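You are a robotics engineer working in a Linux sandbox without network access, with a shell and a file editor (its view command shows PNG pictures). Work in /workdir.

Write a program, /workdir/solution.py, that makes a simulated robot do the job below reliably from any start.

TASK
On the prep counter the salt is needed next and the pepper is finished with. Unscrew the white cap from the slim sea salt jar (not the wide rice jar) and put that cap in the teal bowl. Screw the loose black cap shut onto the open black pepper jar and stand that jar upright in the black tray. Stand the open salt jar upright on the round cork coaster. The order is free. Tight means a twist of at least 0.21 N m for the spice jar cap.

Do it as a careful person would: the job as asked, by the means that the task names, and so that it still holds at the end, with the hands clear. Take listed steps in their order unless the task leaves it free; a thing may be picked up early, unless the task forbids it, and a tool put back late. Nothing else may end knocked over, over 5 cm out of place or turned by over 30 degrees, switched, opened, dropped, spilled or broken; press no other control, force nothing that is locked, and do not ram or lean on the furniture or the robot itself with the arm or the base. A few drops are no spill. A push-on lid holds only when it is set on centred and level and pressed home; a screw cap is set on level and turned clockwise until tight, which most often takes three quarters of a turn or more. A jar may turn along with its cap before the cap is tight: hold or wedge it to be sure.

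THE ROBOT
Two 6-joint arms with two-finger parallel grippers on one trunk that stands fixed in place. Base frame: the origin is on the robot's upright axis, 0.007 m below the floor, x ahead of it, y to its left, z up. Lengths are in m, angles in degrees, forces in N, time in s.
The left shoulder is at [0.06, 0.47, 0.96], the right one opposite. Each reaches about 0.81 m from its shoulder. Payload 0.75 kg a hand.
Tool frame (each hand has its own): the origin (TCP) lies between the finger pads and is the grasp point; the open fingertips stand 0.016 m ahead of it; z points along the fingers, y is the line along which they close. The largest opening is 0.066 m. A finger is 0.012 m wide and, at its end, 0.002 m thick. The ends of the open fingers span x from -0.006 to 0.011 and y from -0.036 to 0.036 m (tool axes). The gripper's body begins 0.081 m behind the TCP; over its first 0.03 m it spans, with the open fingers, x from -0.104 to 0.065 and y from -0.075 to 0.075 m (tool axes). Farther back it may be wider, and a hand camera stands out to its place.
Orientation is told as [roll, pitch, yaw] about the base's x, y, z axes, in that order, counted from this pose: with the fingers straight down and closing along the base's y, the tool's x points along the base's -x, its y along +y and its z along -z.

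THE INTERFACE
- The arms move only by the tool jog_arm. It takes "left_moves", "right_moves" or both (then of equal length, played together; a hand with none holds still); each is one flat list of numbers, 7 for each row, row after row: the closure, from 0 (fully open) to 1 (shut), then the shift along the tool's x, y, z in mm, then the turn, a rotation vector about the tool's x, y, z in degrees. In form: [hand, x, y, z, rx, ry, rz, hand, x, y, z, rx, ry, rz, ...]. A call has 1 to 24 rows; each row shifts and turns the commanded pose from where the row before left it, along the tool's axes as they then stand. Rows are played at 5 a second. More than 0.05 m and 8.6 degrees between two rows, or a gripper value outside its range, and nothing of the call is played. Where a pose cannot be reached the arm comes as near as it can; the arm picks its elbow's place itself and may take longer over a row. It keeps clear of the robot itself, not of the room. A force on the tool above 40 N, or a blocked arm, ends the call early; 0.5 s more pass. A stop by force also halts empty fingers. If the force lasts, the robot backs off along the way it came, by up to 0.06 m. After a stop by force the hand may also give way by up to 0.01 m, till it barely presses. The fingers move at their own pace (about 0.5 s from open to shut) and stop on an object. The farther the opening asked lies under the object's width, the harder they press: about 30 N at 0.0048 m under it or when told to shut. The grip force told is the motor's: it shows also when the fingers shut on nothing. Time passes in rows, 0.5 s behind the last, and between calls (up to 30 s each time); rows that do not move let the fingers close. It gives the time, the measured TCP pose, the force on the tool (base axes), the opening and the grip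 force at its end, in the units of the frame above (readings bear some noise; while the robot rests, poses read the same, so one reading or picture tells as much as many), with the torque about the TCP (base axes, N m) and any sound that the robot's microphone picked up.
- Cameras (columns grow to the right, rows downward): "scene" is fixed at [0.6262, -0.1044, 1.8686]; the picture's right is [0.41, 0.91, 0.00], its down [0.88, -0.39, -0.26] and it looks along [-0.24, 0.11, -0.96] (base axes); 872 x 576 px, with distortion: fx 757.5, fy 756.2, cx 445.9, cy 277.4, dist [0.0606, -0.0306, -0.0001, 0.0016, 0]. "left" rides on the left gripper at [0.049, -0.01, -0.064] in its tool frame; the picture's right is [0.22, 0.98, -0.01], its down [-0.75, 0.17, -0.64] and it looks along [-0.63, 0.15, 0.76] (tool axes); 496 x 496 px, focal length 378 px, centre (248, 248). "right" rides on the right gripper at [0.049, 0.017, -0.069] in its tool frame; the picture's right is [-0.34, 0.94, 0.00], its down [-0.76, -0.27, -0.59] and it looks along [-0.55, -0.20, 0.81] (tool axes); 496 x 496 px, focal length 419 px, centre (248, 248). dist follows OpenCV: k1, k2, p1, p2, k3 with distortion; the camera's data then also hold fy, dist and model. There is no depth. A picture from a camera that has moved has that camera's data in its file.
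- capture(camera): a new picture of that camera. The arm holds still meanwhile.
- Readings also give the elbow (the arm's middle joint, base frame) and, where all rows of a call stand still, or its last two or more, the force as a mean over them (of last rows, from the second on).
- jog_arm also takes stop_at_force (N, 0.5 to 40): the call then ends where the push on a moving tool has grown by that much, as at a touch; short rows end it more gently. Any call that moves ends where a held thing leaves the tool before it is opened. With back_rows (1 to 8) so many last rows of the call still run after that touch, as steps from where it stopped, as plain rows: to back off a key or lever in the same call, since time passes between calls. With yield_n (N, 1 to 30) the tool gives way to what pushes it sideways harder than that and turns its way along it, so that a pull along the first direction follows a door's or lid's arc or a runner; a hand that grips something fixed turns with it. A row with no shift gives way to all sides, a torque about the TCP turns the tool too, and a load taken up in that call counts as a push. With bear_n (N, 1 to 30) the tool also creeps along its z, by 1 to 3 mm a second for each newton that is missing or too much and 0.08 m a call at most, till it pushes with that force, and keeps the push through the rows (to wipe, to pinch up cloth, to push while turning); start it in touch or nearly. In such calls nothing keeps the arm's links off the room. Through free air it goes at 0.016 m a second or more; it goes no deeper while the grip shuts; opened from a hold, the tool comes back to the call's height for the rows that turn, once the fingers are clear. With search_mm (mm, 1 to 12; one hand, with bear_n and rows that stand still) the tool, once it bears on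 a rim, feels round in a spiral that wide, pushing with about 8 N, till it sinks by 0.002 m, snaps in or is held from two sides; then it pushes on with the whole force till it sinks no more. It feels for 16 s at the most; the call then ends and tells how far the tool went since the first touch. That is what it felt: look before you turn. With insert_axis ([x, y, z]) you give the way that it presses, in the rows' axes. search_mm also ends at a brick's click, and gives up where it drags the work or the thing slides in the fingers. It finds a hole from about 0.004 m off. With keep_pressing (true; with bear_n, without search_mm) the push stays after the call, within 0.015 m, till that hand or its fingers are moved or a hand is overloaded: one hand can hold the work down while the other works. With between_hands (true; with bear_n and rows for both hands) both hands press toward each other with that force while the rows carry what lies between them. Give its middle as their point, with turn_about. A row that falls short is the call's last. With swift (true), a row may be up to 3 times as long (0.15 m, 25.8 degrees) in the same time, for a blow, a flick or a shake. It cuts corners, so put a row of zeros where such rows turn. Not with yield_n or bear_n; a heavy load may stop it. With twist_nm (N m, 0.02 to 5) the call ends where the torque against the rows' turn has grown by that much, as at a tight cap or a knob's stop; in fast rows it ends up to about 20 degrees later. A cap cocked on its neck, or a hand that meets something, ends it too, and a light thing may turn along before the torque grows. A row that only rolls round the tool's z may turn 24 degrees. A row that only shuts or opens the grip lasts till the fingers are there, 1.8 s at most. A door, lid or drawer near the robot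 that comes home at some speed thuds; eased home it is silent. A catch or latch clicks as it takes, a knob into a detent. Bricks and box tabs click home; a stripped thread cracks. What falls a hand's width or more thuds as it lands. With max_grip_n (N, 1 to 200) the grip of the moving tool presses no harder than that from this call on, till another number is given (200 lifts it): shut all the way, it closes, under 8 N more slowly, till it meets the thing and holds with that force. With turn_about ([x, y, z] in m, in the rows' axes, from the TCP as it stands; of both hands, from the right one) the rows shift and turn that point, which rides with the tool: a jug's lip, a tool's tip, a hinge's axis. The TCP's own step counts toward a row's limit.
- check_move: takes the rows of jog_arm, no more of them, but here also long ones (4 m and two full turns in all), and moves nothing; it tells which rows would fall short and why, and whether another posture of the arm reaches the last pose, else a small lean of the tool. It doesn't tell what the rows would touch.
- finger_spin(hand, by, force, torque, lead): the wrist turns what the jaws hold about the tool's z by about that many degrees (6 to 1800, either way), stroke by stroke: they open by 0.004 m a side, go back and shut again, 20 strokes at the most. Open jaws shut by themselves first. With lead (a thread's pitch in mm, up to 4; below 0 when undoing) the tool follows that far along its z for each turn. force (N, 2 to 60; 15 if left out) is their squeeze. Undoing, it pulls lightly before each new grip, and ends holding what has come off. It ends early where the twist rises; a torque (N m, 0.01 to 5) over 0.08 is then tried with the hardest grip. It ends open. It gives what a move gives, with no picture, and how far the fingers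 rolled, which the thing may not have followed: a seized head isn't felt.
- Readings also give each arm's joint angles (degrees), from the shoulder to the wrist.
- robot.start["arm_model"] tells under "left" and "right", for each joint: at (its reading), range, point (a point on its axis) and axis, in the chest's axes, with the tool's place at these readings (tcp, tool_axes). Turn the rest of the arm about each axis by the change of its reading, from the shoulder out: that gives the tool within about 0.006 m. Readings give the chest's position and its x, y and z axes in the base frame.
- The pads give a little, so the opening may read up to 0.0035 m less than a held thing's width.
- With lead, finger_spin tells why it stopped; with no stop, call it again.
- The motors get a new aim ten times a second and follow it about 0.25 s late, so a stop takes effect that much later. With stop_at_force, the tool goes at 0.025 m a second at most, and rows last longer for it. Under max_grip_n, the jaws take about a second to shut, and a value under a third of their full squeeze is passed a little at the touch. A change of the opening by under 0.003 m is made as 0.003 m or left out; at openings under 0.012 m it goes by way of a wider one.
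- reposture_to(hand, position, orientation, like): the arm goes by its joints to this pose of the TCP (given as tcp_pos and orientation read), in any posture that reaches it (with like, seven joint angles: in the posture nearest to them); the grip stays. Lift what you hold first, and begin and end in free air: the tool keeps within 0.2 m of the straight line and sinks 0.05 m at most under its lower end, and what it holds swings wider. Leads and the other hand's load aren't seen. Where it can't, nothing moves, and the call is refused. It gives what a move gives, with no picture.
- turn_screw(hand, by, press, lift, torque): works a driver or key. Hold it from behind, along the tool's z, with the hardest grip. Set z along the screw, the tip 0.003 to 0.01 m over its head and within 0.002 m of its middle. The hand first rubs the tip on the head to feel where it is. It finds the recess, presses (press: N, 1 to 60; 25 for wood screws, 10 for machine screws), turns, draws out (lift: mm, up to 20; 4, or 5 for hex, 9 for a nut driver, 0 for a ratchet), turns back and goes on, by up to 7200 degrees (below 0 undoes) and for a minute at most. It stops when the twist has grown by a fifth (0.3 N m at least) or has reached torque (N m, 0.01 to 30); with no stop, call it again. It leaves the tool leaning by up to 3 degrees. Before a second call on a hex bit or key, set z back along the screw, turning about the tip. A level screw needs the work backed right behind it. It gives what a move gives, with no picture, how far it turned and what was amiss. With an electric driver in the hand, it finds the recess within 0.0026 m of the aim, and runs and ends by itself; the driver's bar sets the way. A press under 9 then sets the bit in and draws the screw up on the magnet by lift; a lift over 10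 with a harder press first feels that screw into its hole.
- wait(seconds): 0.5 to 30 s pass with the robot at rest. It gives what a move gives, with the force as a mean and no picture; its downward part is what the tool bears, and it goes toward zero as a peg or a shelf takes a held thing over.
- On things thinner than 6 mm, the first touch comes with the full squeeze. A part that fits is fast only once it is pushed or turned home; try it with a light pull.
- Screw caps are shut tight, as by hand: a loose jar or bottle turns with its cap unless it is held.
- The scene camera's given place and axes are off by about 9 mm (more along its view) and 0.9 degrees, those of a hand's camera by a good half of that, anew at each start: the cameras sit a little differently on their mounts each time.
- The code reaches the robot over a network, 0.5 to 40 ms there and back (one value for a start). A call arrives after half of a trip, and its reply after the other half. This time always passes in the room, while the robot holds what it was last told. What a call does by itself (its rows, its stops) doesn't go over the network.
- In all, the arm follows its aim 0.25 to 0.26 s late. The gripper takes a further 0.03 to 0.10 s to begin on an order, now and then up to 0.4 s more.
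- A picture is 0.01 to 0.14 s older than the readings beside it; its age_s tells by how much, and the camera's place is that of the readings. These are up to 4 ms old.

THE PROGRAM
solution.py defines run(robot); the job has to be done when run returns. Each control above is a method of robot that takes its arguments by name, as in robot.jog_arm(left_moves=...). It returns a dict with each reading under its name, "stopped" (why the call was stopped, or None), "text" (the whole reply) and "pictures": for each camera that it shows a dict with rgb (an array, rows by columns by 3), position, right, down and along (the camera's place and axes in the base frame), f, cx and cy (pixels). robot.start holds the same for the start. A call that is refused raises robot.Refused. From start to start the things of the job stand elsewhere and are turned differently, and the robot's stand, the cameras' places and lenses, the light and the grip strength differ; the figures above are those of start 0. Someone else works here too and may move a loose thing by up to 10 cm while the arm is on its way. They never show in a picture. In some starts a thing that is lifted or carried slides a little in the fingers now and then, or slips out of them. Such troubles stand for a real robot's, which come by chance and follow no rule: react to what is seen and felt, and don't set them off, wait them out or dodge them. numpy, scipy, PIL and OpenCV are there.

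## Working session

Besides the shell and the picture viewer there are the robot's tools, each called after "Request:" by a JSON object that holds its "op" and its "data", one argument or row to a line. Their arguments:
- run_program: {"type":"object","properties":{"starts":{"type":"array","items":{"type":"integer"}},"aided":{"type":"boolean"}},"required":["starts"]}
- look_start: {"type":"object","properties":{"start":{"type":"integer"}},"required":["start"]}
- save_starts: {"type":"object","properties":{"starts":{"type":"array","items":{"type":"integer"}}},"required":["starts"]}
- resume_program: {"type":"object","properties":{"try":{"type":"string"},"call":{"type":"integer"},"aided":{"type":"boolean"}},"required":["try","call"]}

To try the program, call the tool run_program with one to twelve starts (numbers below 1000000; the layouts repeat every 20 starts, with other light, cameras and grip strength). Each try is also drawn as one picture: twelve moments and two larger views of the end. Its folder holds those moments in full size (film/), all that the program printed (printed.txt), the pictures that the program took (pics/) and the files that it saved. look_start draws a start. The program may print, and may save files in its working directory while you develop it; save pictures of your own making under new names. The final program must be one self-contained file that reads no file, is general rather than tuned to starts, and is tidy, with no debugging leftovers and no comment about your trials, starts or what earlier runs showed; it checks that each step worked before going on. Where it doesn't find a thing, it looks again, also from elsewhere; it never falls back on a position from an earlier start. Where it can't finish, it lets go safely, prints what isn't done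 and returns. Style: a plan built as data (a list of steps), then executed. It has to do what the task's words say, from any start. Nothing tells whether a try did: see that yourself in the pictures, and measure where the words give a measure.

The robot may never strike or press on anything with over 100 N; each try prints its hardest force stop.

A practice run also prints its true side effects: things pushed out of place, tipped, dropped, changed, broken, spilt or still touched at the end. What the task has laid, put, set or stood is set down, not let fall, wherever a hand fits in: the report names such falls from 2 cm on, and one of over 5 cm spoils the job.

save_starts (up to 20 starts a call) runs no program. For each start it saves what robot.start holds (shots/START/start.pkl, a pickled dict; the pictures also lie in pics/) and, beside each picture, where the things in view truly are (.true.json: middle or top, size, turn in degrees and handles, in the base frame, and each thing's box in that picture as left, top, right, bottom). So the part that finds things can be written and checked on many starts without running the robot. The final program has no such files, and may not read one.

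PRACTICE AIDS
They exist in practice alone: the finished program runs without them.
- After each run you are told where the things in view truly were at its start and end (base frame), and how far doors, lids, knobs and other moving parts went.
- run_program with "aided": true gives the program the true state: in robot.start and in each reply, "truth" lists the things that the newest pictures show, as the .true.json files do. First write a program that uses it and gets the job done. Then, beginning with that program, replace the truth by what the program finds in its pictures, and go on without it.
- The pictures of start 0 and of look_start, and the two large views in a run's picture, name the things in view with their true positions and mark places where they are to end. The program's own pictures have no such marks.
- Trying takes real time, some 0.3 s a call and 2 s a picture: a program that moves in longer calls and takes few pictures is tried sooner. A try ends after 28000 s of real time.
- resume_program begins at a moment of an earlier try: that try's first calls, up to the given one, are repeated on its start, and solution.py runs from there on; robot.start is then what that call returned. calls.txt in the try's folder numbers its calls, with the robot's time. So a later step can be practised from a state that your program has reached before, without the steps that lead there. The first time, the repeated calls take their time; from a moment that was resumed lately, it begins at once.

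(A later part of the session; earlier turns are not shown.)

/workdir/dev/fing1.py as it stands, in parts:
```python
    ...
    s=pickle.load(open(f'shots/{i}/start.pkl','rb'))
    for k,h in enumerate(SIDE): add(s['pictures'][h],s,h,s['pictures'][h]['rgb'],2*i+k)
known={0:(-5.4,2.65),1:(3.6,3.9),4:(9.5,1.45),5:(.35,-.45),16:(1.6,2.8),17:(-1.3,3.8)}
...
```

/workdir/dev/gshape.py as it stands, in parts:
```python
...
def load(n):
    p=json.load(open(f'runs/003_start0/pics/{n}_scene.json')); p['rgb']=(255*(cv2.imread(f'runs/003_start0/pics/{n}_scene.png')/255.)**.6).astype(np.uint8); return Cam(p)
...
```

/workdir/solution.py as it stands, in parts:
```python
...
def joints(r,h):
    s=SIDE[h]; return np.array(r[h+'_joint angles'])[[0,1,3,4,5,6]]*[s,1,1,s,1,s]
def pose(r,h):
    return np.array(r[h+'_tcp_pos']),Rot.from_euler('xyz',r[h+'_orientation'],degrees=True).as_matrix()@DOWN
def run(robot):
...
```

```bash
cd /workdir
cat > dev/p1_core.py <<'EOF'
"""Open the salt jar, shut the pepper jar and put everything in its place.

One hand holds a jar from the side while the other turns its cap from above.
Lengths are in metres and angles in degrees.
"""
from dataclasses import dataclass, replace

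import cv2
import numpy as np
from scipy import ndimage
from scipy.optimize import least_squares
from scipy.sparse import coo_matrix, csgraph
from scipy.spatial.transform import Rotation

UP = np.array([0.0, 0.0, 1.0])
ELBOW = np.array([0.0596, 0.0, 0.3])        # seen from the shoulder, upper arm upright
FOREARM = 0.3
WRIST_TO_TCP = 0.1995
FINGERTIP = 0.016
FULL_OPENING = 0.066
JOINT_PLAY = np.array([0.12, 0.62, 0.33, 0.1, 0.22, 0.1])   # friction's share of a joint's lag
COUNTER_GUESS = 0.9                         # where the search for the counter's height begins

# The three outline edges of a finger near its tip: tool axes, y counted from the pad.
FINGER_EDGES = np.array([[[15.9, 17.9, -20.7], [8.8, 2.5, 14.8]],
                         [[7.3, -0.1, 16.5], [-2.0, -0.2, 16.2]],
                         [[-1.9, 0.0, 14.8], [-14.5, 3.4, -20.7]]]) / 1000


class Setback(Exception):
    """A step did not work out, but may on another try."""


class Impossible(Exception):
    """A step cannot be done."""


# ---------------------------------------------------------------- geometry

def turn(vector):
    return Rotation.from_rotvec(vector, degrees=True).as_matrix()


def turn_vector(matrix):
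    return Rotation.from_matrix(matrix).as_rotvec(degrees=True)


def cos_sin(angle):
    return np.cos(np.radians(angle)), np.sin(np.radians(angle))


def about_y(angle):
    c, s = cos_sin(angle)
    return np.array([[c, 0, s], [0, 1, 0], [-s, 0, c]])


def about_z(angle):
    c, s = cos_sin(angle)
    return np.array([[c, -s, 0], [s, c, 0], [0, 0, 1]])


def length(vector):
    return np.linalg.norm(vector, axis=-1)


def at_height(xy, z):
    xy = np.asarray(xy, float)[..., :2]
    return np.concatenate([xy, np.broadcast_to(z, xy.shape[:-1])[..., None]], -1)


def circle(radius, z=0.0, count=48):
    return at_height(radius * np.stack(cos_sin(np.arange(count) * 360 / count), -1), z)


def grid(*axes):
    return np.stack(np.meshgrid(*axes, indexing="ij"), -1)


# ---------------------------------------------------------------- pictures

def sample(image, pixels):
    return ndimage.map_coordinates(image, [pixels[..., 1], pixels[..., 0]], order=1, mode="nearest")


class View:
    """A picture with the place and the lens of its camera."""

    def __init__(self, picture):
        self.rgb = np.ascontiguousarray(picture["rgb"], np.uint8)
        self.grey = self.rgb.astype(np.float32).mean(2)
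        self.position = np.array(picture["position"], float)
        axes = np.c_[picture["right"], picture["down"], picture["along"]]
        self.axes = Rotation.from_matrix(axes).as_matrix()
        self.lens = np.array([[picture["f"], 0, picture["cx"]],
                              [0, picture.get("fy", picture["f"]), picture["cy"]], [0, 0, 1.0]])
        self.distortion = np.array(picture.get("dist", np.zeros(5)), float)
        self.clear = np.ones(self.grey.shape, np.float32)    # 0 where the robot hides the room

    def pixels(self, local):
        """Pixels of points given in the camera's own axes."""
        depth = np.maximum(local[..., 2], 1e-3)
        x, y = local[..., 0] / depth, local[..., 1] / depth
        if self.distortion.any():
            k1, k2, p1, p2, k3 = self.distortion
            r2 = np.minimum(x * x + y * y, 1.0)
            gain = 1 + r2 * (k1 + r2 * (k2 + r2 * k3))
            x, y = (x * gain + 2 * p1 * x * y + p2 * (r2 + 2 * x * x),
                    y * gain + 2 * p2 * x * y + p1 * (r2 + 2 * y * y))
        return np.stack([x, y], -1) * np.diag(self.lens)[:2] + self.lens[:2, 2]

    def project(self, points):
        return self.pixels((points - self.position) @ self.axes)

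    def inside(self, pixels, margin=2):
        size = np.array(self.grey.shape[::-1])
        return ((pixels >= margin) & (pixels < size - 1 - margin)).all(-1)

    def sees(self, points):
        pixels = self.project(points)
        return self.inside(pixels) & (sample(self.clear, pixels) > 0.99)

    def unwarp(self, image, points):
        """The image as it falls on a grid of points in the room."""
        pixels = np.clip(self.project(points), -9, 9999).astype(np.float32)
        return cv2.remap(image, pixels, None, cv2.INTER_LINEAR)


def strongest_edges(image, pixels, normals, reach):
    """Where the image rises most steeply along each normal, and by how much."""
    steps = np.arange(-reach, reach + 0.01, 0.2)
    along = normals[..., None, :]
    line = pixels[..., None, :] + steps[:, None] * along
    rise = sample(image, line + along) - sample(image, line - along)
    return pixels + steps[rise.argmax(-1)][..., None] * normals, rise.max(-1)


def soften(errors):
    """Errors in standard deviations, flattened so that outliers count little."""
    return errors / (1 + (errors / 2) ** 2) ** 0.4


EOF
cat > dev/p2_arm.py <<'EOF'
# ---------------------------------------------------------------- the arms

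@dataclass(frozen=True)
class Pose:
    """A tool pose whose fingers point away from the shoulder, `dip` degrees downward."""
    position: np.ndarray
    dip: float = 90.0
    roll: float = 0.0

    def raised(self, height):
        return replace(self, position=self.position + height * UP)


class Arm:
    """One arm: its kinematics, its calibration and its moves."""

    def __init__(self, robot, name, readings):
        self.robot, self.name, self.readings = robot, name, readings
        self.side = 1 if name == "right" else -1
        self.signs = np.array([self.side, 1, 1, self.side, 1, self.side])
        self.shoulder = np.add(robot.start["arm_model"][name]["point"][1], readings["chest position"])
        self.offsets = np.zeros(6)          # true joint angles less those that are read
        self.mount_error = np.zeros(6)      # the camera's true shift and turn on its bracket
        self.aim = self.joints()
        self.heading = np.zeros(6)          # the way that each joint last went
        self.opening = FULL_OPENING
        self.goal = None
        self.stopped = None
        view = View(robot.start["pictures"][name])
        position, axes = self.read_frame()
        self.mount = axes.T @ (view.position - position), axes.T @ view.axes

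    def read(self, what):
        return np.array(self.readings[f"{self.name}_{what}"], float)

    def read_frame(self):
        axes = Rotation.from_euler("xyz", self.read("orientation"), degrees=True).as_matrix()
        return self.read("tcp_pos"), axes @ about_y(180)

    def chain(self, joints):
        """Elbow, wrist and tool axes at these joint angles."""
        upper = about_z(joints[0]) @ about_y(joints[1])
        lower = upper @ about_y(joints[2])
        elbow = self.shoulder + upper @ ELBOW
        axes = lower @ about_z(joints[3]) @ about_y(joints[4]) @ about_z(joints[5])
        return elbow, elbow + FOREARM * lower[:, 2], axes

    def forward(self, joints):
        _, wrist, axes = self.chain(joints)
        return wrist + WRIST_TO_TCP * axes[:, 2], axes

    def levers(self, joints):
        """How far the TCP goes for one degree of each joint."""
        return np.array([self.forward(joints + step)[0] - self.forward(joints - step)[0]
                         for step in np.eye(6) / 2]).T

    def joints(self):
        """The joint readings, sharpened by the finer reading of the TCP."""
        joints = self.read("joint angles")[[0, 1, 3, 4, 5, 6]] * self.signs
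        levers = self.levers(joints)
        miss = self.read("tcp_pos") - self.forward(joints)[0]
        return joints + levers.T @ np.linalg.solve(levers @ levers.T + 2e-6 * np.eye(3), miss)

    def frame(self):
        """The tool's true position and axes."""
        return self.forward(self.joints() + self.offsets)

    def true_mount(self, error):
        return self.mount[0] + error[:3], turn(error[3:]) @ self.mount[1]

    def camera_frame(self, told, joints, offsets, mount_error):
        """The camera's true position and axes, from those that its picture tells."""
        read_position, read_axes = self.forward(joints)
        position, axes = self.forward(joints + offsets)
        told_axes = told[1] @ self.mount[1].T
        position = position + told[0] - told_axes @ self.mount[0] - read_position
        axes = axes @ read_axes.T @ told_axes
        shift, tilt = self.true_mount(mount_error)
        return position + axes @ shift, axes @ tilt

    def bearing(self, position):
        away = np.asarray(position)[..., :2] - self.shoulder[:2]
        return np.degrees(np.arctan2(away[..., 1], away[..., 0]))

    def axes_at(self, pose):
        return about_z(self.bearing(pose.position)) @ about_y(90 + pose.dip) @ about_z(pose.roll)

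    def inverse(self, pose):
        """True joint angles for a pose, or for one with an array of positions."""
        away = pose.position - self.shoulder
        cos, sin = cos_sin(pose.dip)
        out, up = length(away[..., :2]) - WRIST_TO_TCP * cos, away[..., 2] + WRIST_TO_TCP * sin
        upper, crook = length(ELBOW), np.arctan2(ELBOW[0], ELBOW[2])
        bend = np.arccos(np.clip((out ** 2 + up ** 2 - upper ** 2 - FOREARM ** 2)
                                 / (2 * upper * FOREARM), -1, 1))
        lean = np.arctan2(out, up) - np.arctan2(FOREARM * np.sin(bend), upper + FOREARM * np.cos(bend))
        shoulder, elbow = np.degrees(lean - crook), np.degrees(bend + crook)
        return np.stack(np.broadcast_arrays(self.bearing(pose.position), shoulder, elbow, 0.0,
                                            90 + pose.dip - shoulder - elbow, pose.roll), -1)

    def reaches(self, pose):
        joints = self.inverse(pose) - self.offsets
        return ((joints >= [-100, -60, 24, -90, -90, -168]) & (joints <= [100, 66, 155, 90, 123, 168])).all(-1)

    def call(self, control, **arguments):
        reply = control(**arguments)
        self.readings.update(reply)
        self.stopped = reply["stopped"]
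        if self.stopped or "out of reach" in reply["text"]:
            self.aim, self.heading = self.joints(), np.zeros(6)
            return False
        return True

    def play(self, aims, **options):
        """Lead the motors through these joint angles. Tells whether they got to the end."""
        closure = float(np.clip(1 - self.opening / FULL_OPENING, 0, 1))
        for first in range(0, len(aims), 24):
            rows = []
            for aim in aims[first:first + 24]:
                (start, axes), (end, end_axes) = self.forward(self.aim), self.forward(aim)
                rows += [closure, *(1000 * axes.T @ (end - start)), *turn_vector(axes.T @ end_axes)]
                self.aim = aim
            if not self.call(self.robot.jog_arm, **{f"{self.name}_moves": [float(v) for v in rows]}, **options):
                return False
        return True

    def advance(self, changes, **options):
        """Turn the joints by one change after another, taking up the friction where one reverses."""
        aims = [self.aim]
        for change in changes:
            heading = np.where(abs(change) > 0.02, np.sign(change), self.heading)
            aims.append(aims[-1] + change + (heading - self.heading) * JOINT_PLAY)
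            self.heading = heading
        return self.play(aims[1:] + aims[-1:], **options)

    def swing(self, pose):
        """Go to a pose by the joints, through free air."""
        aim = self.inverse(pose) - self.offsets
        position, axes = self.forward(aim)
        angles = Rotation.from_matrix(axes @ about_y(180)).as_euler("xyz", degrees=True)
        heading = np.clip(aim - self.aim, -1, 1)
        if not self.call(self.robot.reposture_to, hand=self.name, position=position.tolist(),
                         orientation=angles.tolist(), like=np.insert(aim * self.signs, 2, 0).tolist()):
            raise Setback(f"the {self.name} arm was stopped on its way")
        self.aim, self.heading, self.goal = aim, heading, pose

    def glide(self, *poses, pace=0.015):
        """Go through poses on straight lines, `pace` metres a row."""
        path = [self.goal]
        for pose in poses:
            last = path[-1]
            count = int(np.ceil(max(length(pose.position - last.position) / pace, 1,
                                    np.hypot(pose.dip - last.dip, pose.roll - last.roll) / 4.5)))
            path += [Pose(last.position + t * (pose.position - last.position),
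                          last.dip + t * (pose.dip - last.dip), last.roll + t * (pose.roll - last.roll))
                     for t in np.arange(1, count + 1) / count]
        self.goal = path[-1]
        if not self.advance(np.diff([self.inverse(pose) for pose in path], axis=0)):
            self.stay()
            raise Setback(f"the {self.name} arm fell short: {self.stopped or 'out of reach'}")

    def stay(self):
        """Take the place where the tool is as its goal."""
        joints = self.joints() + self.offsets
        self.goal = Pose(self.forward(joints)[0], joints[[1, 2, 4]].sum() - 90, joints[5])

    def settle(self, tolerance=0.0005):
        """Correct the aim until the tool truly is at its goal."""
        target, before = self.inverse(self.goal) - self.offsets, None
        for _ in range(10):
            joints = self.joints()
            error = target - joints
            if length(self.frame()[0] - self.goal.position) < tolerance and abs(error[[1, 2, 4]].sum()) < 0.6:
                break
            error[abs(error) * np.maximum(length(self.levers(joints).T), 0.001) < tolerance / 3] = 0
            if before is not None:
                error += 0.1 * np.sign(error) * (abs(joints - before) < 0.04)
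            before = joints
            if not self.advance([np.clip(error, -2, 2)]):
                raise Setback(f"the {self.name} arm cannot settle: {self.stopped or 'out of reach'}")

    def creep(self, pose, stride=0.012, tolerance=0.0005):
        """Go to a pose close by, keeping true to the straight line."""
        start = self.goal.position
        count = int(np.ceil(max(length(pose.position - start) / stride, 1)))
        for index in range(1, count + 1):
            self.glide(replace(pose, position=start + (pose.position - start) * index / count), pace=0.004)
            self.settle(tolerance if index == count else 0.0015)

    def set_opening(self, opening, force=200):
        self.opening = opening
        self.play([self.aim] * 3, max_grip_n=force)
        return float(self.read("width"))

    def roll_to(self, roll, pace=20, **options):
        """Turn the wrist alone. Tells whether it got there."""
        count = int(np.ceil(max(abs(roll - self.goal.roll) / pace, 1)))
        change = np.eye(6)[5] * (roll - self.goal.roll) / count
        self.goal = replace(self.goal, roll=roll)
        return self.advance([change] * count, **options)


EOF
cat > dev/p3_calib.py <<'EOF'
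# ---------------------------------------------------------------- calibration

class Calibration:
    """Finds the true joint angles, camera places and counter height.

    The hand cameras' pictures of the counter's speckles are matched to the scene
    camera's, and each hand camera is also set against its own fingers.
    """
    CELL = 0.0015
    PATCH = 10
    SCENE_SPREAD = [0.009, 0.009, 0.018, 0.7, 0.7, 0.7, 0.015]
    ARM_SPREAD = [1.5, 0.5, 0.7, 3, 3, 3] + [0.005] * 3 + [0.4] * 3

    def __init__(self, scene, arms):
        self.scene, self.arms = scene, arms
        self.plane = at_height(grid(np.arange(0.22, 0.82, self.CELL), np.arange(-0.6, 0.6, self.CELL)),
                               COUNTER_GUESS)
        self.speckles = self.texture(scene)
        self.sightings = []
        self.pictures = {arm: [] for arm in arms}
        self.fingers = {}
        self.scene_frame = scene.position, scene.axes
        self.counter = COUNTER_GUESS

    def texture(self, view):
        flat = view.unwarp(np.log(view.grey + 20), self.plane)
        return np.clip(cv2.GaussianBlur(flat, (0, 0), 0.8) - cv2.GaussianBlur(flat, (0, 0), 3), -0.15, 0.15)

    def match_patches(self, view, reach, least):
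        """Points of the scene camera's counter, and the pixels at which a hand's view shows them."""
        own, half = self.texture(view), self.PATCH
        padded = np.pad(self.speckles, reach)
        cells = grid(*[np.arange(half, size - half, half) for size in own.shape]).reshape(-1, 2)
        centres = view.project(self.plane[cells[:, 0], cells[:, 1]])
        shown = view.inside(centres, 20)
        points, pixels = [], []
        for (row, column), pixel in zip(cells[shown], centres[shown]):
            patch = own[row - half:row + half + 1, column - half:column + half + 1]
            if patch.std() < 0.012:
                continue
            area = padded[row - half:row + half + 2 * reach + 1, column - half:column + half + 2 * reach + 1]
            scores = cv2.matchTemplate(area, patch, cv2.TM_CCOEFF_NORMED)
            _, best, _, (j, i) = cv2.minMaxLoc(scores)
            if best > least and 0 < min(i, j) and max(i, j) < 2 * reach:
                low, high = scores[[i - 1, i], [j, j - 1]], scores[[i + 1, i], [j, j + 1]]
                shift = np.array([i, j]) - reach + (high - low) / (2 * (2 * best - low - high) + 1e-9)
                points.append(self.plane[row, column] + at_height(shift * self.CELL, 0))
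                pixels.append(pixel)
        return np.array(points), np.array(pixels)

    def add(self, arm, view):
        """Take in a picture of a hand's camera. Tells whether the counter was recognised in it."""
        told = view.position, view.axes
        self.pictures[arm].append(view)
        for reach, least, slack in ((40, 0.5, 2.0), (6, 0.6, 1.0), (3, 0.7, 0.5)):
            points, pixels = self.match_patches(view, reach, least)
            if len(points) < 10:
                return False
            _, good = cv2.findHomography(pixels, points[:, :2] / self.CELL, cv2.RANSAC, slack)
            if good is None or good.sum() < 10:
                return False
            points, pixels = points[good.ravel() > 0], pixels[good.ravel() > 0]
            spin, shift = cv2.solvePnPRefineLM(points, pixels, view.lens, view.distortion,
                                               cv2.Rodrigues(view.axes.T)[0],
                                               (-view.axes.T @ view.position).reshape(3, 1))
            view.axes = cv2.Rodrigues(spin)[0].T
            view.position = -view.axes @ shift.ravel()
        if len(points) < 40 or length(view.position - told[0]) > 0.1:
            return False
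        rays = (points - self.scene.position) @ self.scene.axes
        self.sightings.append((arm, view, told, arm.joints(), rays, pixels))
        return True

    @staticmethod
    def finger_outline(view, width, position, axes):
        """Pixels along the fingers' edges and their outward normals, for a camera at this mount."""
        one = FINGER_EDGES + [0, width / 2, 0]
        edges = np.concatenate([one * [1, -1, 1], one[:, ::-1]])
        share = np.linspace(0.15, 0.85, 10)[:, None]
        points = edges[:, :1] * (1 - share) + edges[:, 1:] * share
        pixels = view.pixels((points - position[..., None, None, :]) @ axes)
        normals = (pixels[..., -1:, ::-1] - pixels[..., :1, ::-1]) * [1, -1]
        return pixels, normals / length(normals)[..., None]

    def finger_errors(self, arm, mount_error):
        view, width, found, good = self.fingers[arm]
        pixels, normals = self.finger_outline(view, width, *arm.true_mount(mount_error))
        return soften(((found - pixels) * normals).sum(-1)[good] / 0.6)

    def find_fingers(self, arm):
        """Find the open fingers' edges in the blend of a hand's pictures."""
        view, width = self.pictures[arm][0], float(arm.read("width"))
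        blend = cv2.GaussianBlur(np.mean([shot.grey for shot in self.pictures[arm]], 0), (0, 0), 1)
        shifts = grid(*[np.arange(-0.015, 0.0151, 0.0015)] * 3).reshape(-1, 3)
        pixels, normals = self.finger_outline(view, width, arm.mount[0] + shifts, arm.mount[1])
        rise = sample(np.sqrt(blend), pixels + 5 * normals) - sample(np.sqrt(blend), pixels - 5 * normals)
        error = np.r_[shifts[np.clip(rise, -3, 3).mean((1, 2)).argmax()], 0, 0, 0]
        for reach in (9, 5, 3):
            pixels, normals = self.finger_outline(view, width, *arm.true_mount(error))
            found, rise = strongest_edges(blend, pixels, normals, reach)
            self.fingers[arm] = view, width, found, (rise > 10) & view.inside(found)
            error = least_squares(lambda e: np.r_[self.finger_errors(arm, e), e / self.ARM_SPREAD[6:]],
                                  error, x_scale=self.ARM_SPREAD[6:]).x
        return error

    def apply(self, values):
        self.scene_frame = self.scene.position + values[:3], turn(values[3:6]) @ self.scene.axes
        self.counter = COUNTER_GUESS + values[6]
        for arm, own in zip(self.arms, values[7:].reshape(-1, 12)):
            arm.offsets, arm.mount_error = own[:6], own[6:]

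    def sighting_errors(self, sighting):
        arm, view, told, joints, rays, pixels = sighting
        origin, rays = self.scene_frame[0], rays @ self.scene_frame[1].T
        points = origin + rays * (self.counter - origin[2]) / rays[:, 2:]
        position, axes = arm.camera_frame(told, joints, arm.offsets, arm.mount_error)
        return (view.pixels((points - position) @ axes) - pixels).ravel() / np.sqrt(len(pixels))

    def solve(self):
        """Fit everything to all the pictures, leaving out any that does not agree with the rest."""
        spread = np.array(self.SCENE_SPREAD + self.ARM_SPREAD * len(self.arms))
        guess = np.concatenate([np.zeros(7)] + [np.r_[np.zeros(6), self.find_fingers(arm)] for arm in self.arms])

        def errors(scaled):
            self.apply(scaled * spread)
            return np.concatenate([scaled] + [self.finger_errors(arm, arm.mount_error) for arm in self.arms]
                                  + [2 * self.sighting_errors(sighting) for sighting in self.sightings])

        while all(sum(sighting[0] is arm for sighting in self.sightings) >= 4 for arm in self.arms):
            self.apply(least_squares(errors, guess / spread, method="lm", ftol=1e-4).x * spread)
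            misfits = [length(self.sighting_errors(sighting)) for sighting in self.sightings]
            if max(misfits) < 4:
                return
            del self.sightings[int(np.argmax(misfits))]
        raise Setback("the hand cameras did not recognise the counter")


EOF
cat > dev/x_common.py <<'EOF'
import pickle
np.set_printoptions(precision=2,suppress=True,linewidth=200)
class Exp:
    def __init__(s,robot):
        s.robot=robot; s.rd=dict(robot.start); s.R,s.L=s.arms=[Arm(robot,n,s.rd) for n in('right','left')]; s.log=[]
    def park(s,a): a.swing(Pose(np.array([.3,a.shoulder[1],1.15])))
    def calib(s):
        for a in s.arms: s.park(a); print(a.joints()-a.aim)
        pic=s.robot.capture(camera='scene')['pictures']['scene']
        c=s.cal=Calibration(View(pic),s.arms)
        for a in s.arms:
            for x,y,z,dip,roll in [(.42,.3,1.1,90,-70),(.42,.3,1.1,90,30),(.45,.2,1.08,90,130),(.36,.08,1.08,90,40),(.42,-.06,1.08,62,0),(.33,.1,1.1,65,10),(.36,.25,1.08,70,-10)]:
                a.swing(Pose(np.array([x,-a.side*y,z]),dip,a.side*roll)); a.play([a.aim])
                print(c.add(a,View(s.robot.capture(camera=a.name)['pictures'][a.name])),a.joints()-a.aim,s.rd['t'])
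            s.park(a)
        c.solve(); s.z=c.counter
        print('counter',round(c.counter,4),[(a.offsets,a.mount_error*[1e3,1e3,1e3,1,1,1]) for a in s.arms],np.array([length(c.sighting_errors(x)) for x in c.sightings]))
    def look(s,a,tag=''):
        n=a.name if a else 'scene'
        r=s.robot.capture(camera=n); v=View(r['pictures'][n]); s.truth=r.get('truth')
        v.position,v.axes=a.camera_frame((v.position,v.axes),a.joints(),a.offsets,a.mount_error) if a else s.cal.scene_frame
        s.log.append(dict(tag=tag,cam=n,view=dict(v.__dict__,grey=None,clear=None),truth=s.truth,frames={b.name:b.frame() for b in s.arms},widths={b.name:b.read('width') for b in s.arms}))
        return v
    def get(s,size,near=None):
        l=[t for t in s.rd['truth']+s.truth if abs(t['size'][0]-size[0])<.0011 and abs(t['size'][2]-size[1])<.0011]
        if near is not None: l.sort(key=lambda t:round(length(np.array(t['centre'][:2])-near[:2]),1))
        return l[0] if l else None
    def say(s,a,tag=''):
        p,R=a.frame(); print(tag,a.name,s.rd['t'],'err',(p-a.goal.position)*1000,turn_vector(R@a.axes_at(a.goal).T).round(1),'F',a.read('ft_force'),'T',a.read('torque'),'w',a.read('width')*1000,a.read('gripper_force'),a.stopped)
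    def tell(s,*ts):
        print('    ',[(t['centre'],t['yaw'],t['tilt']) for t in ts if t])
    def relay(s,a,src,dst,dip=50,h=.055,dz=0):
        g=Pose(at_height(src,s.z+h),dip); a.swing(g.raised(.1)); a.settle(.002); a.glide(g.raised(.07)); a.settle(.001); s.look(a,'hoverjar'); s.look(None,'hoverjar')
        a.creep(g,.03); s.say(a,'at'); a.set_opening(0); s.say(a,'grip'); s.look(a,'gripjar')
        d=Pose(at_height(dst,s.z+h+dz),dip)
        a.glide(g.raised(.03+dz)); s.say(a,'lift'); a.glide(d.raised(.03)); s.say(a,'over'); s.look(a,'carryjar'); s.look(None,'carryjar'); a.creep(d.raised(.005)); s.say(a)
        for k in range(5):
            a.glide(a.goal.raised(-.002)); s.say(a,'down')
        a.set_opening(.066); s.say(a,'open'); a.glide(d.raised(.1))
    def hold(s,a,xy,dip=12):
        cam=a.mount[0]; c,sn=cos_sin(dip); h=(cam[0]+.018)*c-(.017-cam[2])*sn+.006; print('hold h',h,cam,a.mount_error)
        g=Pose(at_height(np.array(xy[:2])-.004*np.array(cos_sin(a.bearing(xy))),s.z+h),dip)
        a.swing(g.raised(.13)); s.say(a,'swung'); print(a.joints()); a.glide(g.raised(.07)); a.settle(.001); s.look(None,'hoverhold'); a.creep(g,.025); s.say(a,'hold'); print(a.joints()); s.look(a,'hold'); a.set_opening(0); s.say(a,'held'); s.look(a,'held')
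EOF
cat dev/p1_core.py dev/p2_arm.py dev/p3_calib.py dev/x_common.py - > solution.py <<'EOF'
def run(robot):
    s=Exp(robot); R,L=s.arms
    try:
        s.calib(); s.look(None); SJ,SC=(.042,.093),(.039,.016)
        W=np.array(s.get(SJ)['centre'])
        s.hold(R,W); s.look(None); s.tell(s.get(SJ),s.get(SC)); W=np.array(s.get(SC)['centre'])
        mid=L.bearing(W)-R.bearing(W); print('mid',mid)
        g=Pose(at_height(W,s.z+.099),90,mid+40)
        L.swing(Pose(at_height(W-.08*at_height(cos_sin(L.bearing(W)),0),s.z+.17),90,mid+40)); L.glide(g.raised(.03)); L.settle(); s.say(L,'hover'); s.look(L,'hovercap'); s.look(R); s.look(None)
        L.roll_to(mid-40); s.say(L); s.look(L,'hovercap'); s.look(R); s.look(None); L.roll_to(mid+40)
        L.set_opening(.052); L.creep(g); s.say(L,'at'); s.look(L,'atcap'); s.look(R)
        for k in range(9):
            L.set_opening(0); s.say(L,'grip'); s.say(R)
            if k==0:
                for j in range(1,7): L.roll_to(mid+40-3*j); s.say(L); s.tell(s.get(SJ),s.get(SC))
            L.roll_to(mid-40,10); s.say(L,'turned'); s.look(None); s.tell(s.get(SJ),s.get(SC))
            if k==8: break
            L.set_opening(.05); s.tell(s.get(SJ),s.get(SC)); L.roll_to(mid+40); s.say(L,'back')
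        for k in range(6):
            L.glide(L.goal.raised(.004)); s.say(L,'lift'); s.say(R); s.tell(s.get(SJ),s.get(SC))
        s.look(L,'lifted'); s.look(R,'lifted')
    finally:
        pickle.dump(s.log,open('log.pkl','wb')); print(' '*3000)
EOF
```

```text
(no output)
```

Request:
{"op": "run_program", "data": {
  "starts": [2],
  "aided": true
}}

```text
start 2: the program ran to its end; ended at 182 s after 170 calls; force stops 0; side effects: salt jar is still touched; salt jar/cap is still touched; picture: runs/005_start2/film.png
truly, at the start (base frame, m): spice jar middle [0.374, 0.065, 0.95], turned 178.0 degrees; spice jar cap middle [0.374, 0.065, 0.992], turned 178.0 degrees; bowl middle [0.664, 0.147, 0.929], turned -82.0 degrees; spice jar middle [0.529, -0.241, 0.955], turned 166.0 degrees; takeout tray middle [0.38, 0.274, 0.918], turned -47.0 degrees; coaster middle [0.488, -0.052, 0.906], turned 77.0 degrees; spice jar cap middle [0.372, -0.058, 0.912], turned -90.0 degrees; lentil jar lid middle [0.58, -0.139, 1.008], turned -100.0 degrees; lentil jar middle [0.58, -0.139, 0.958], turned -100.0 degrees; spice jar cap middle [0.611, 0.045, 1.001], turned -97.0 degrees; rice jar lid middle [0.63, -0.047, 1.008], turned -97.0 degrees; spice jar middle [0.611, 0.045, 0.955], turned -97.0 degrees; rice jar middle [0.63, -0.047, 0.958], turned -97.0 degrees; banana piece middle [0.604, -0.252, 0.916], turned -97.0 degrees; banana piece middle [0.598, -0.299, 0.916], turned -77.0 degrees
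truly, at the end (base frame, m): spice jar middle [0.369, 0.067, 0.95], turned 178.0 degrees; spice jar cap middle [0.366, 0.07, 1.02], turned 148.0 degrees; bowl middle [0.664, 0.147, 0.929], turned -82.0 degrees; spice jar middle [0.529, -0.241, 0.955], turned 166.0 degrees; takeout tray middle [0.38, 0.274, 0.918], turned -47.0 degrees; coaster middle [0.488, -0.052, 0.906], turned 77.0 degrees; spice jar cap middle [0.372, -0.058, 0.912], turned -90.0 degrees; spice jar middle [0.611, 0.045, 0.955], turned -97.0 degrees; spice jar cap middle [0.611, 0.045, 1.001], turned -97.0 degrees; rice jar middle [0.63, -0.047, 0.958], turned -97.0 degrees; rice jar lid middle [0.63, -0.047, 1.008], turned -97.0 degrees; lentil jar lid middle [0.58, -0.139, 1.008], turned -100.0 degrees; spice jar cap middle [0.69, 0.031, 1.001], turned -87.0 degrees; spice jar middle [0.69, 0.031, 0.955], turned -87.0 degrees; banana piece middle [0.604, -0.252, 0.916], turned -97.0 degrees; mango piece middle [0.649, -0.257, 0.917], turned -57.0 degrees
```

```bash
cd /workdir; sed 's/  */ /g; s/ None$//' runs/005_start2/printed.txt | cut -c1-420 | awk 'NR<=4 || (NR>=15 && NR<=62) || NR>=88 || /turned/ {print; p=/turned/; next} p{print; p=0}'
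```

```text
[ 0.28 1.37 -0.13 -0.12 0.24 0. ]
[-0.12 1.47 -0.17 -0.11 0.18 -0.1 ]
True [ 0.03 0.18 0.62 -0.22 0.33 0.5 ] 6.3
True [ 0.01 0.28 0.6 -0.03 0.32 -0.1 ] 9.7
True [-0.11 2.1 0. 0.01 0.3 0.5 ] 43.6
True [-0.23 1.68 0.02 0.11 -0.11 0. ] 46.1
counter 0.9084 [(array([-2.03, -0.57, -0.53, 5.09, 0.94, -1.99]), array([ 8.57, 2.5 , -1.33, 0.49, 0.15, -0.02])), (array([-0.11, -0.15, -0.84, -0.66, -0.21, 0.33]), array([ 0.04, -1.21, 5.43, 0.05, -0.03, -0.17]))] [0.34 0.85 0.39 0.69 0.77 0.51 0.5 0.29 0.47 0.53 0.41 0.41 0.45 0.44]
hold h 0.05131457860325216 [ 0.05 0.01 -0.07] [ 0.01 0. -0. 0.49 0.15 -0.02]
swung right 51.6 err [ 1.68 -0.77 -4.22] [-0.7 0.3 -0.2] F [-0.4 0.3 5.5] T [-0.42 0.17 -0.06] w 65.9 0.0
[61.47 16.54 94.49 -4. -8.1 0.8 ]
hold right 74.3 err [-0.02 -0.22 1.88] [ 0.1 -0.2 0. ] F [0.5 3.9 0.3] T [ 0.39 -0.1 -0.01] w 65.9 0.1
[ 61.58 28.39 103.22 -5.1 -29.6 1.9 ]
held right 75.6 err [ 0.22 -0.4 1.76] [0.2 0.1 0.2] F [0.9 2.4 0.5] T [ 0.41 -0.11 -0.06] w 41.0 32.9
 [([0.371, 0.066, 0.95], 178.0, 0), ([0.371, 0.066, 0.992], 178.0, 0)]
mid -112.25814627440721
hover left 88.9 err [0.12 1.17 1.3 ] [ 0.1 0. -0. ] F [-15.3 20.8 -11. ] T [-0.2 -0.31 0.01] w 65.9 0.0
 left 90.5 err [-0.6 0.68 2.69] [-0.1 0. -0.3] F [-6.8 8.2 -2.6] T [-0.03 0.01 -0.06] w 65.9 0.0
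at left 109.8 err [ 0.85 -0.36 -0.51] [-0.1 -0.2 -0.1] F [ 15.7 -19.7 4.8] T [ 0.16 -0.03 0.01] w 51.9 0.1
grip left 111.3 err [ 0.65 -0.86 -0.4 ] [-0.3 -0.1 0. ] F [ 16.2 -18.8 3.9] T [-0.12 -0.05 -0.01] w 36.7 32.8
 right 111.3 err [-0.18 -0.17 1.76] [0.1 0. 0.3] F [1.1 2.8 1.6] T [ 0.3 -0.15 0.06] w 41.0 33.1
 left 112.2 err [-0.85 -0.26 -0.23] [ 0. 0.1 -1.8] F [ 2.7 -0.6 -0.1] T [ 0. -0.13 -0.51] w 36.7 32.8
 [([0.369, 0.068, 0.95], 178.0, 0), ([0.369, 0.068, 0.992], 179.0, 0)]
 left 113.1 err [-0.86 -0.35 -0.23] [ 0. 0.1 -2. ] F [ 1.6 0.3 -0.8] T [-0.16 -0.24 -0.53] w 36.7 32.7
 [([0.369, 0.068, 0.95], 178.0, 0), ([0.369, 0.068, 0.992], -178.0, 0)]
 left 114.1 err [-0.97 -0.33 -0.13] [ 0.1 0.1 -2. ] F [-4.2 5.5 -5.6] T [-0.36 -0.42 -0.48] w 36.7 33.3
 [([0.369, 0.068, 0.95], 178.0, 0), ([0.369, 0.068, 0.992], -175.0, 0)]
 left 115.0 err [-1.07 -0.33 -0.14] [ 0.1 0.1 -1.7] F [ 1.4 -0.6 0.4] T [-0.03 -0.13 -0.44] w 36.7 33.2
 [([0.369, 0.068, 0.95], 178.0, 0), ([0.369, 0.068, 0.992], -172.0, 0)]
 left 116.0 err [-1.07 -0.33 -0.14] [ 0.1 0.1 -1.5] F [ 1.2 -0.8 0.1] T [ 0. -0.1 -0.36] w 36.7 33.3
 [([0.369, 0.068, 0.95], 178.0, 0), ([0.369, 0.068, 0.992], -168.0, 0)]
 left 116.9 err [-1.07 -0.33 -0.04] [ 0.1 0.1 -1.5] F [-2. 2.5 -0.1] T [-0.02 -0.16 -0.33] w 36.7 33.2
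 [([0.369, 0.068, 0.95], 178.0, 0), ([0.369, 0.068, 0.992], -165.0, 0)]
turned left 119.0 err [-0.05 -0.45 0.49] [-0.2 -0.1 -0.2] F [ 18. -20.8 7.8] T [ 0.25 0.36 -0.06] w 36.7 33.2
 [([0.369, 0.068, 0.95], 179.0, 0), ([0.369, 0.068, 0.992], -102.0, 0)]
 [([0.369, 0.068, 0.95], 178.0, 0), ([0.369, 0.068, 0.992], -102.0, 0)]
back left 122.8 err [-1.06 -0.04 0.17] [0.1 0.1 0.1] F [-1.7 2.8 -6.1] T [-0.03 -0.14 0.05] w 49.9 0.0
grip left 124.2 err [-1.07 -0.13 0.18] [0.1 0.1 0. ] F [-3.4 4.3 -2. ] T [-0.12 -0.13 -0.01] w 37.1 33.0
 right 124.2 err [-1.93 1.02 1.79] [ 0.1 -0. 0.5] F [-0.6 2. 0.8] T [ 0.11 -0.05 0.12] w 41.0 33.0
turned left 126.5 err [-0.07 -0.42 1.18] [-0.2 -0.1 -0.5] F [ 18.1 -21. 8.6] T [ 0.27 0.34 -0.07] w 37.1 33.1
 [([0.369, 0.068, 0.95], 179.0, 0), ([0.368, 0.068, 0.993], -23.0, 0)]
 [([0.369, 0.068, 0.95], 178.0, 0), ([0.369, 0.068, 0.993], -23.0, 0)]
back left 130.3 err [-0.6 -0.39 2.48] [-0.1 -0. 0.2] F [-0.1 0.7 -3.6] T [0.33 0.13 0.03] w 49.9 0.1
grip left 131.7 err [-0.39 -0.28 2.48] [-0.2 -0. 0.1] F [ 6.8 -7.8 2.7] T [0.32 0.26 0.12] w 37.1 32.7
 right 131.7 err [-1.64 0.97 1.59] [0.2 0.1 0.4] F [0.6 1.7 0.9] T [0.04 0. 0.02] w 41.0 32.8
turned left 134.0 err [ 0.31 -0.6 3.5 ] [-0.4 -0.3 -0.2] F [ 2.9 -1.1 -1.1] T [-0.11 0.08 -0.12] w 37.1 32.7
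 [([0.369, 0.068, 0.95], 179.0, 0), ([0.369, 0.068, 0.994], 57.0, 0)]
 [([0.369, 0.067, 0.95], 178.0, 0), ([0.369, 0.067, 0.994], 55.0, 0)]
back left 137.2 err [-0.77 -0.82 1.29] [-0.2 -0.2 0.2] F [ 16.7 -20.6 6.8] T [0.31 0.1 0.08] w 50.3 0.1
grip left 138.5 err [-0.75 -0.54 1.08] [-0.1 -0.2 -0. ] F [ 3.5 -3.6 -0.3] T [-0.29 -0.24 0.05] w 37.1 32.8
 right 138.5 err [-1.44 0.86 1.59] [ 0.1 -0. 0.5] F [0. 3.2 0.6] T [ 0.02 0.04 -0.07] w 41.0 33.2
turned left 140.8 err [ 0.32 -0.54 1.51] [-0.3 -0.3 0.2] F [ 7.8 -7.4 0.9] T [-0.25 -0.1 -0.07] w 37.1 32.9
 [([0.369, 0.067, 0.95], 179.0, 0), ([0.369, 0.068, 0.995], 135.0, 1)]
turned left 148.0 err [-0.51 -0.98 4.71] [-0.4 -0.3 -0.3] F [ 4. -4.2 -0.7] T [ 0.14 0.22 -0.03] w 37.1 32.2
 [([0.369, 0.068, 0.95], 179.0, 0), ([0.368, 0.068, 0.997], -148.0, 1)]
turned left 154.8 err [ 0.02 -0.63 2.8 ] [-0.4 -0.3 0.1] F [ 8.1 -8.6 0.5] T [ 0.02 0.06 -0.08] w 37.400000000000006 32.8
 [([0.369, 0.067, 0.95], 179.0, 0), ([0.369, 0.068, 0.995], -91.0, 1)]
turned left 162.4 err [-0.08 -0.52 2.49] [-0.3 -0.4 -0.1] F [ 3.9 -3.4 -0.7] T [-0.27 -0.11 -0.04] w 37.1 32.9
 [([0.369, 0.067, 0.95], 179.0, 0), ([0.369, 0.068, 0.995], -11.0, 1)]
turned left 169.4 err [-0.67 -1.02 2.9 ] [-0.4 -0.3 -0.2] F [-0.5 1.9 -1. ] T [-0.22 -0.05 -0.07] w 37.1 32.7
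 [([0.369, 0.068, 0.95], 179.0, 1), ([0.368, 0.068, 0.996], 69.0, 1)]
back left 172.4 err [-1.67 0.09 2.77] [-0.1 -0.1 0.1] F [-2.4 2.7 -6.7] T [-0.27 -0.22 0.03] w 49.9 0.0
grip left 173.7 err [-1.8 -0.3 2.87] [-0.1 -0. 0. ] F [ 3.5 -4.3 0.7] T [0.33 0.14 0.03] w 36.7 33.3
 right 173.7 err [-1.53 0.88 1.7 ] [ 0. -0.1 0.5] F [0.3 2.6 1.2] T [ 0.29 -0.2 0.11] w 41.0 33.7
turned left 176.1 err [-0.69 -1.01 2.79] [-0.3 -0.4 -0.3] F [ 3.8 -5.2 0.6] T [ 0.05 0.1 -0.03] w 36.7 32.9
 [([0.369, 0.068, 0.95], 179.0, 1), ([0.368, 0.068, 0.995], 148.0, 1)]
lift left 177.1 err [-1.02 -0.67 1.99] [-0.3 -0.3 0.2] F [-13.1 17.8 -9.8] T [-0.25 -0.27 -0.07] w 36.7 32.7
 right 177.1 err [-2.12 1.21 1.8 ] [-0.1 -0.4 0.6] F [0.5 2.9 0.9] T [ 0.31 -0.21 0.09] w 41.0 33.1
 [([0.369, 0.068, 0.95], 179.0, 1), ([0.368, 0.069, 0.998], 148.0, 1)]
lift left 178.0 err [-1.05 -0.8 2.4 ] [-0.4 -0.4 0.2] F [-14.5 19.7 -10.2] T [-0.23 -0.29 -0.01] w 36.7 33.0
 right 178.0 err [-2.12 1.21 1.8 ] [-0. -0.3 0.6] F [-0.5 3.5 1.2] T [ 0.23 -0.14 0.04] w 41.0 32.5
 [([0.369, 0.068, 0.95], 179.0, 0), ([0.368, 0.069, 1.002], 148.0, 1)]
lift left 179.0 err [-1.5 -0.24 3.49] [-0.5 -0.3 0.2] F [-15. 20.7 -9.9] T [-0.18 -0.27 -0.04] w 36.7 33.0
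 right 179.0 err [-1.92 1.09 1.7 ] [ 0. -0.1 0.6] F [1. 2.6 0.5] T [ 0.35 -0.23 0.13] w 41.0 33.1
 [([0.369, 0.067, 0.95], 178.0, 0), ([0.367, 0.069, 1.007], 148.0, 1)]
lift left 179.9 err [-2.03 0.61 2.66] [-0.3 -0.2 0.2] F [-15.3 20.5 -10.3] T [-0.21 -0.28 -0.01] w 36.7 33.3
 right 179.9 err [-1.92 1.09 1.7 ] [ 0. -0.1 0.6] F [-0.4 3.8 0.6] T [ 0.32 -0.19 0.1 ] w 41.0 33.0
 [([0.369, 0.067, 0.95], 178.0, 0), ([0.367, 0.07, 1.011], 148.0, 1)]
lift left 180.8 err [-1.91 0.43 4.78] [-0.5 -0.3 0.2] F [-16.9 22.4 -9.7] T [-0.2 -0.28 -0.02] w 36.7 33.2
 right 180.8 err [-1.92 1.09 1.7 ] [ 0. -0.1 0.6] F [0. 2.2 0.8] T [ 0.29 -0.17 0.09] w 41.0 32.5
 [([0.369, 0.067, 0.95], 178.0, 0), ([0.367, 0.07, 1.017], 148.0, 1)]
lift left 181.8 err [-2.52 0.96 4.35] [-0.5 -0.3 0.2] F [-15.4 21.7 -10.9] T [-0.22 -0.26 0. ] w 36.7 32.9
 right 181.8 err [-1.92 1.09 1.7 ] [ 0. -0.1 0.6] F [0.4 3.4 1.2] T [ 0.33 -0.21 0.11] w 41.0 32.8
 [([0.369, 0.067, 0.95], 178.0, 0), ([0.366, 0.07, 1.02], 148.0, 1)]
 
```

View /workdir/runs/005_start2/film.png

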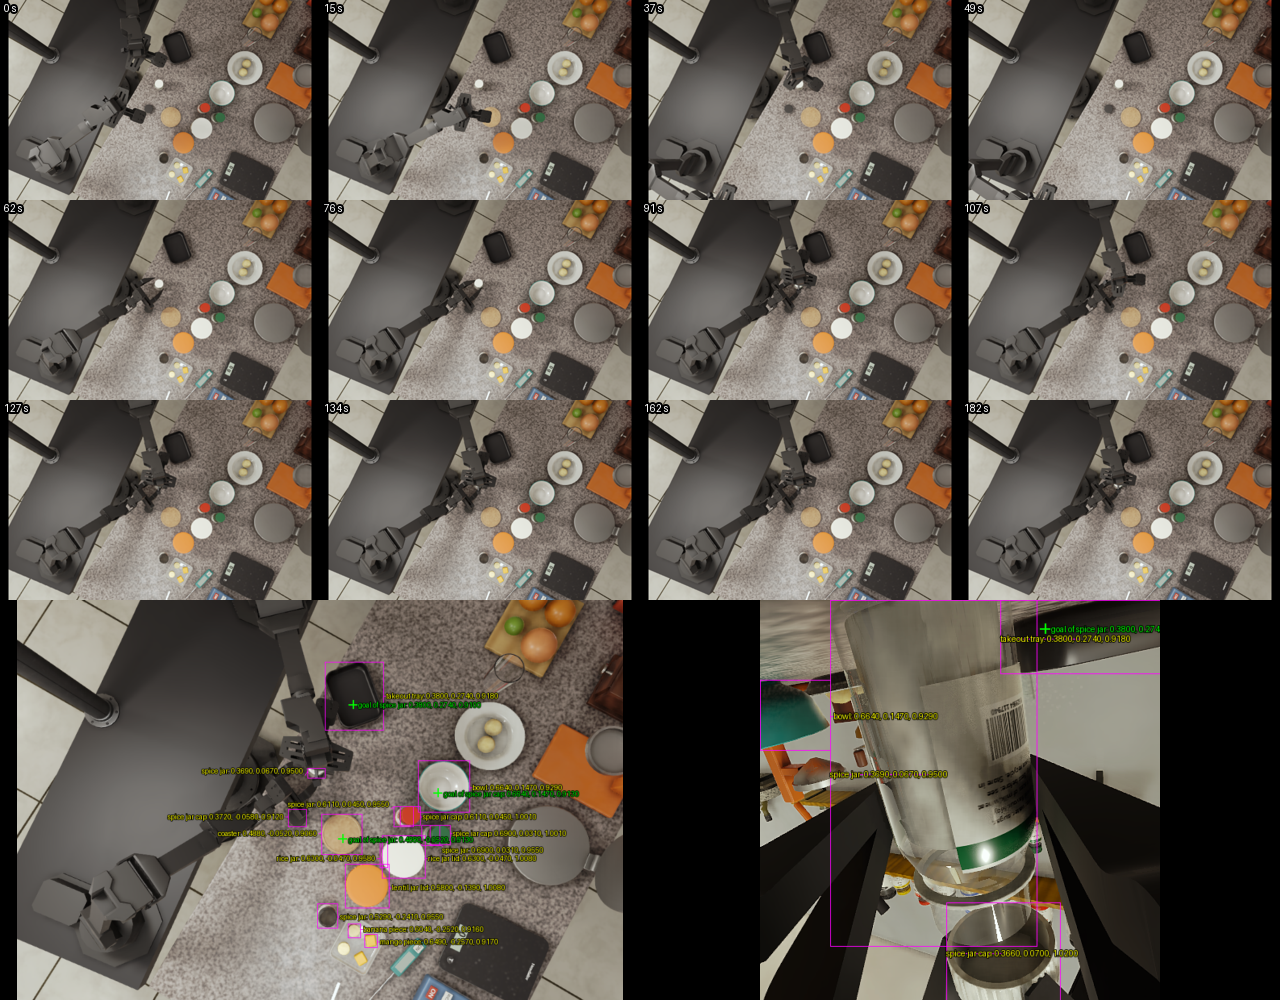

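```bash
cd /workdir
cat > dev/lib.py <<'EOF'
import glob,pickle,json,sys,time
for _f in sorted(glob.glob('/workdir/dev/p[0-9]_*.py')): exec(compile(open(_f).read(),_f,'exec'))
np.set_printoptions(precision=2,suppress=True,linewidth=200)
def mkview(d):
    v=View.__new__(View); v.__dict__.update(d); v.grey=v.rgb.astype(np.float32).mean(2)
    if v.clear is None: v.clear=np.ones(v.grey.shape,np.float32)
    v.clear=v.clear.astype(np.float32)
    return v
def draw(im,v,P,col=(255,0,0),k=1):
    for u in v.project(P).reshape(-1,2):
        if abs(u).max()<3000: cv2.circle(im,(int(((u[0]+.5)*k-.5)*16),int(((u[1]+.5)*k-.5)*16)),14,col,-1,cv2.LINE_AA,4)
def sheet(ims,n,f='view/g.png'):
    ims=list(ims)
    while len(ims)%n: ims.append(ims[0]*0)
    cv2.imwrite('/workdir/'+f,np.vstack([np.hstack(ims[j:j+n]) for j in range(0,len(ims),n)])[:,:,::-1])
EOF
cat > dev/t.py <<'EOF'
exec(open('dev/lib.py').read())
L=pickle.load(open('runs/005_start2/log.pkl','rb'));ims=[]
for x in L:
    if x['cam']=='scene':continue
    v=mkview(x['view']);im=(255*(v.rgb/255)**.7).astype(np.uint8);W=np.array([.369,.068,.9084])
    for r,z in((.021,0),(.0195,.096),(.0195,.08)):draw(im,v,circle(r,z)+W)
    cv2.putText(im,x['cam']+x['tag'],(5,20),0,.6,(255,255,0));ims.append(im)
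sheet([ims[i] for i in (0,2,3,4,6,7,8,9)],4)
EOF
python3 dev/t.py
```

```text
(no output)
```

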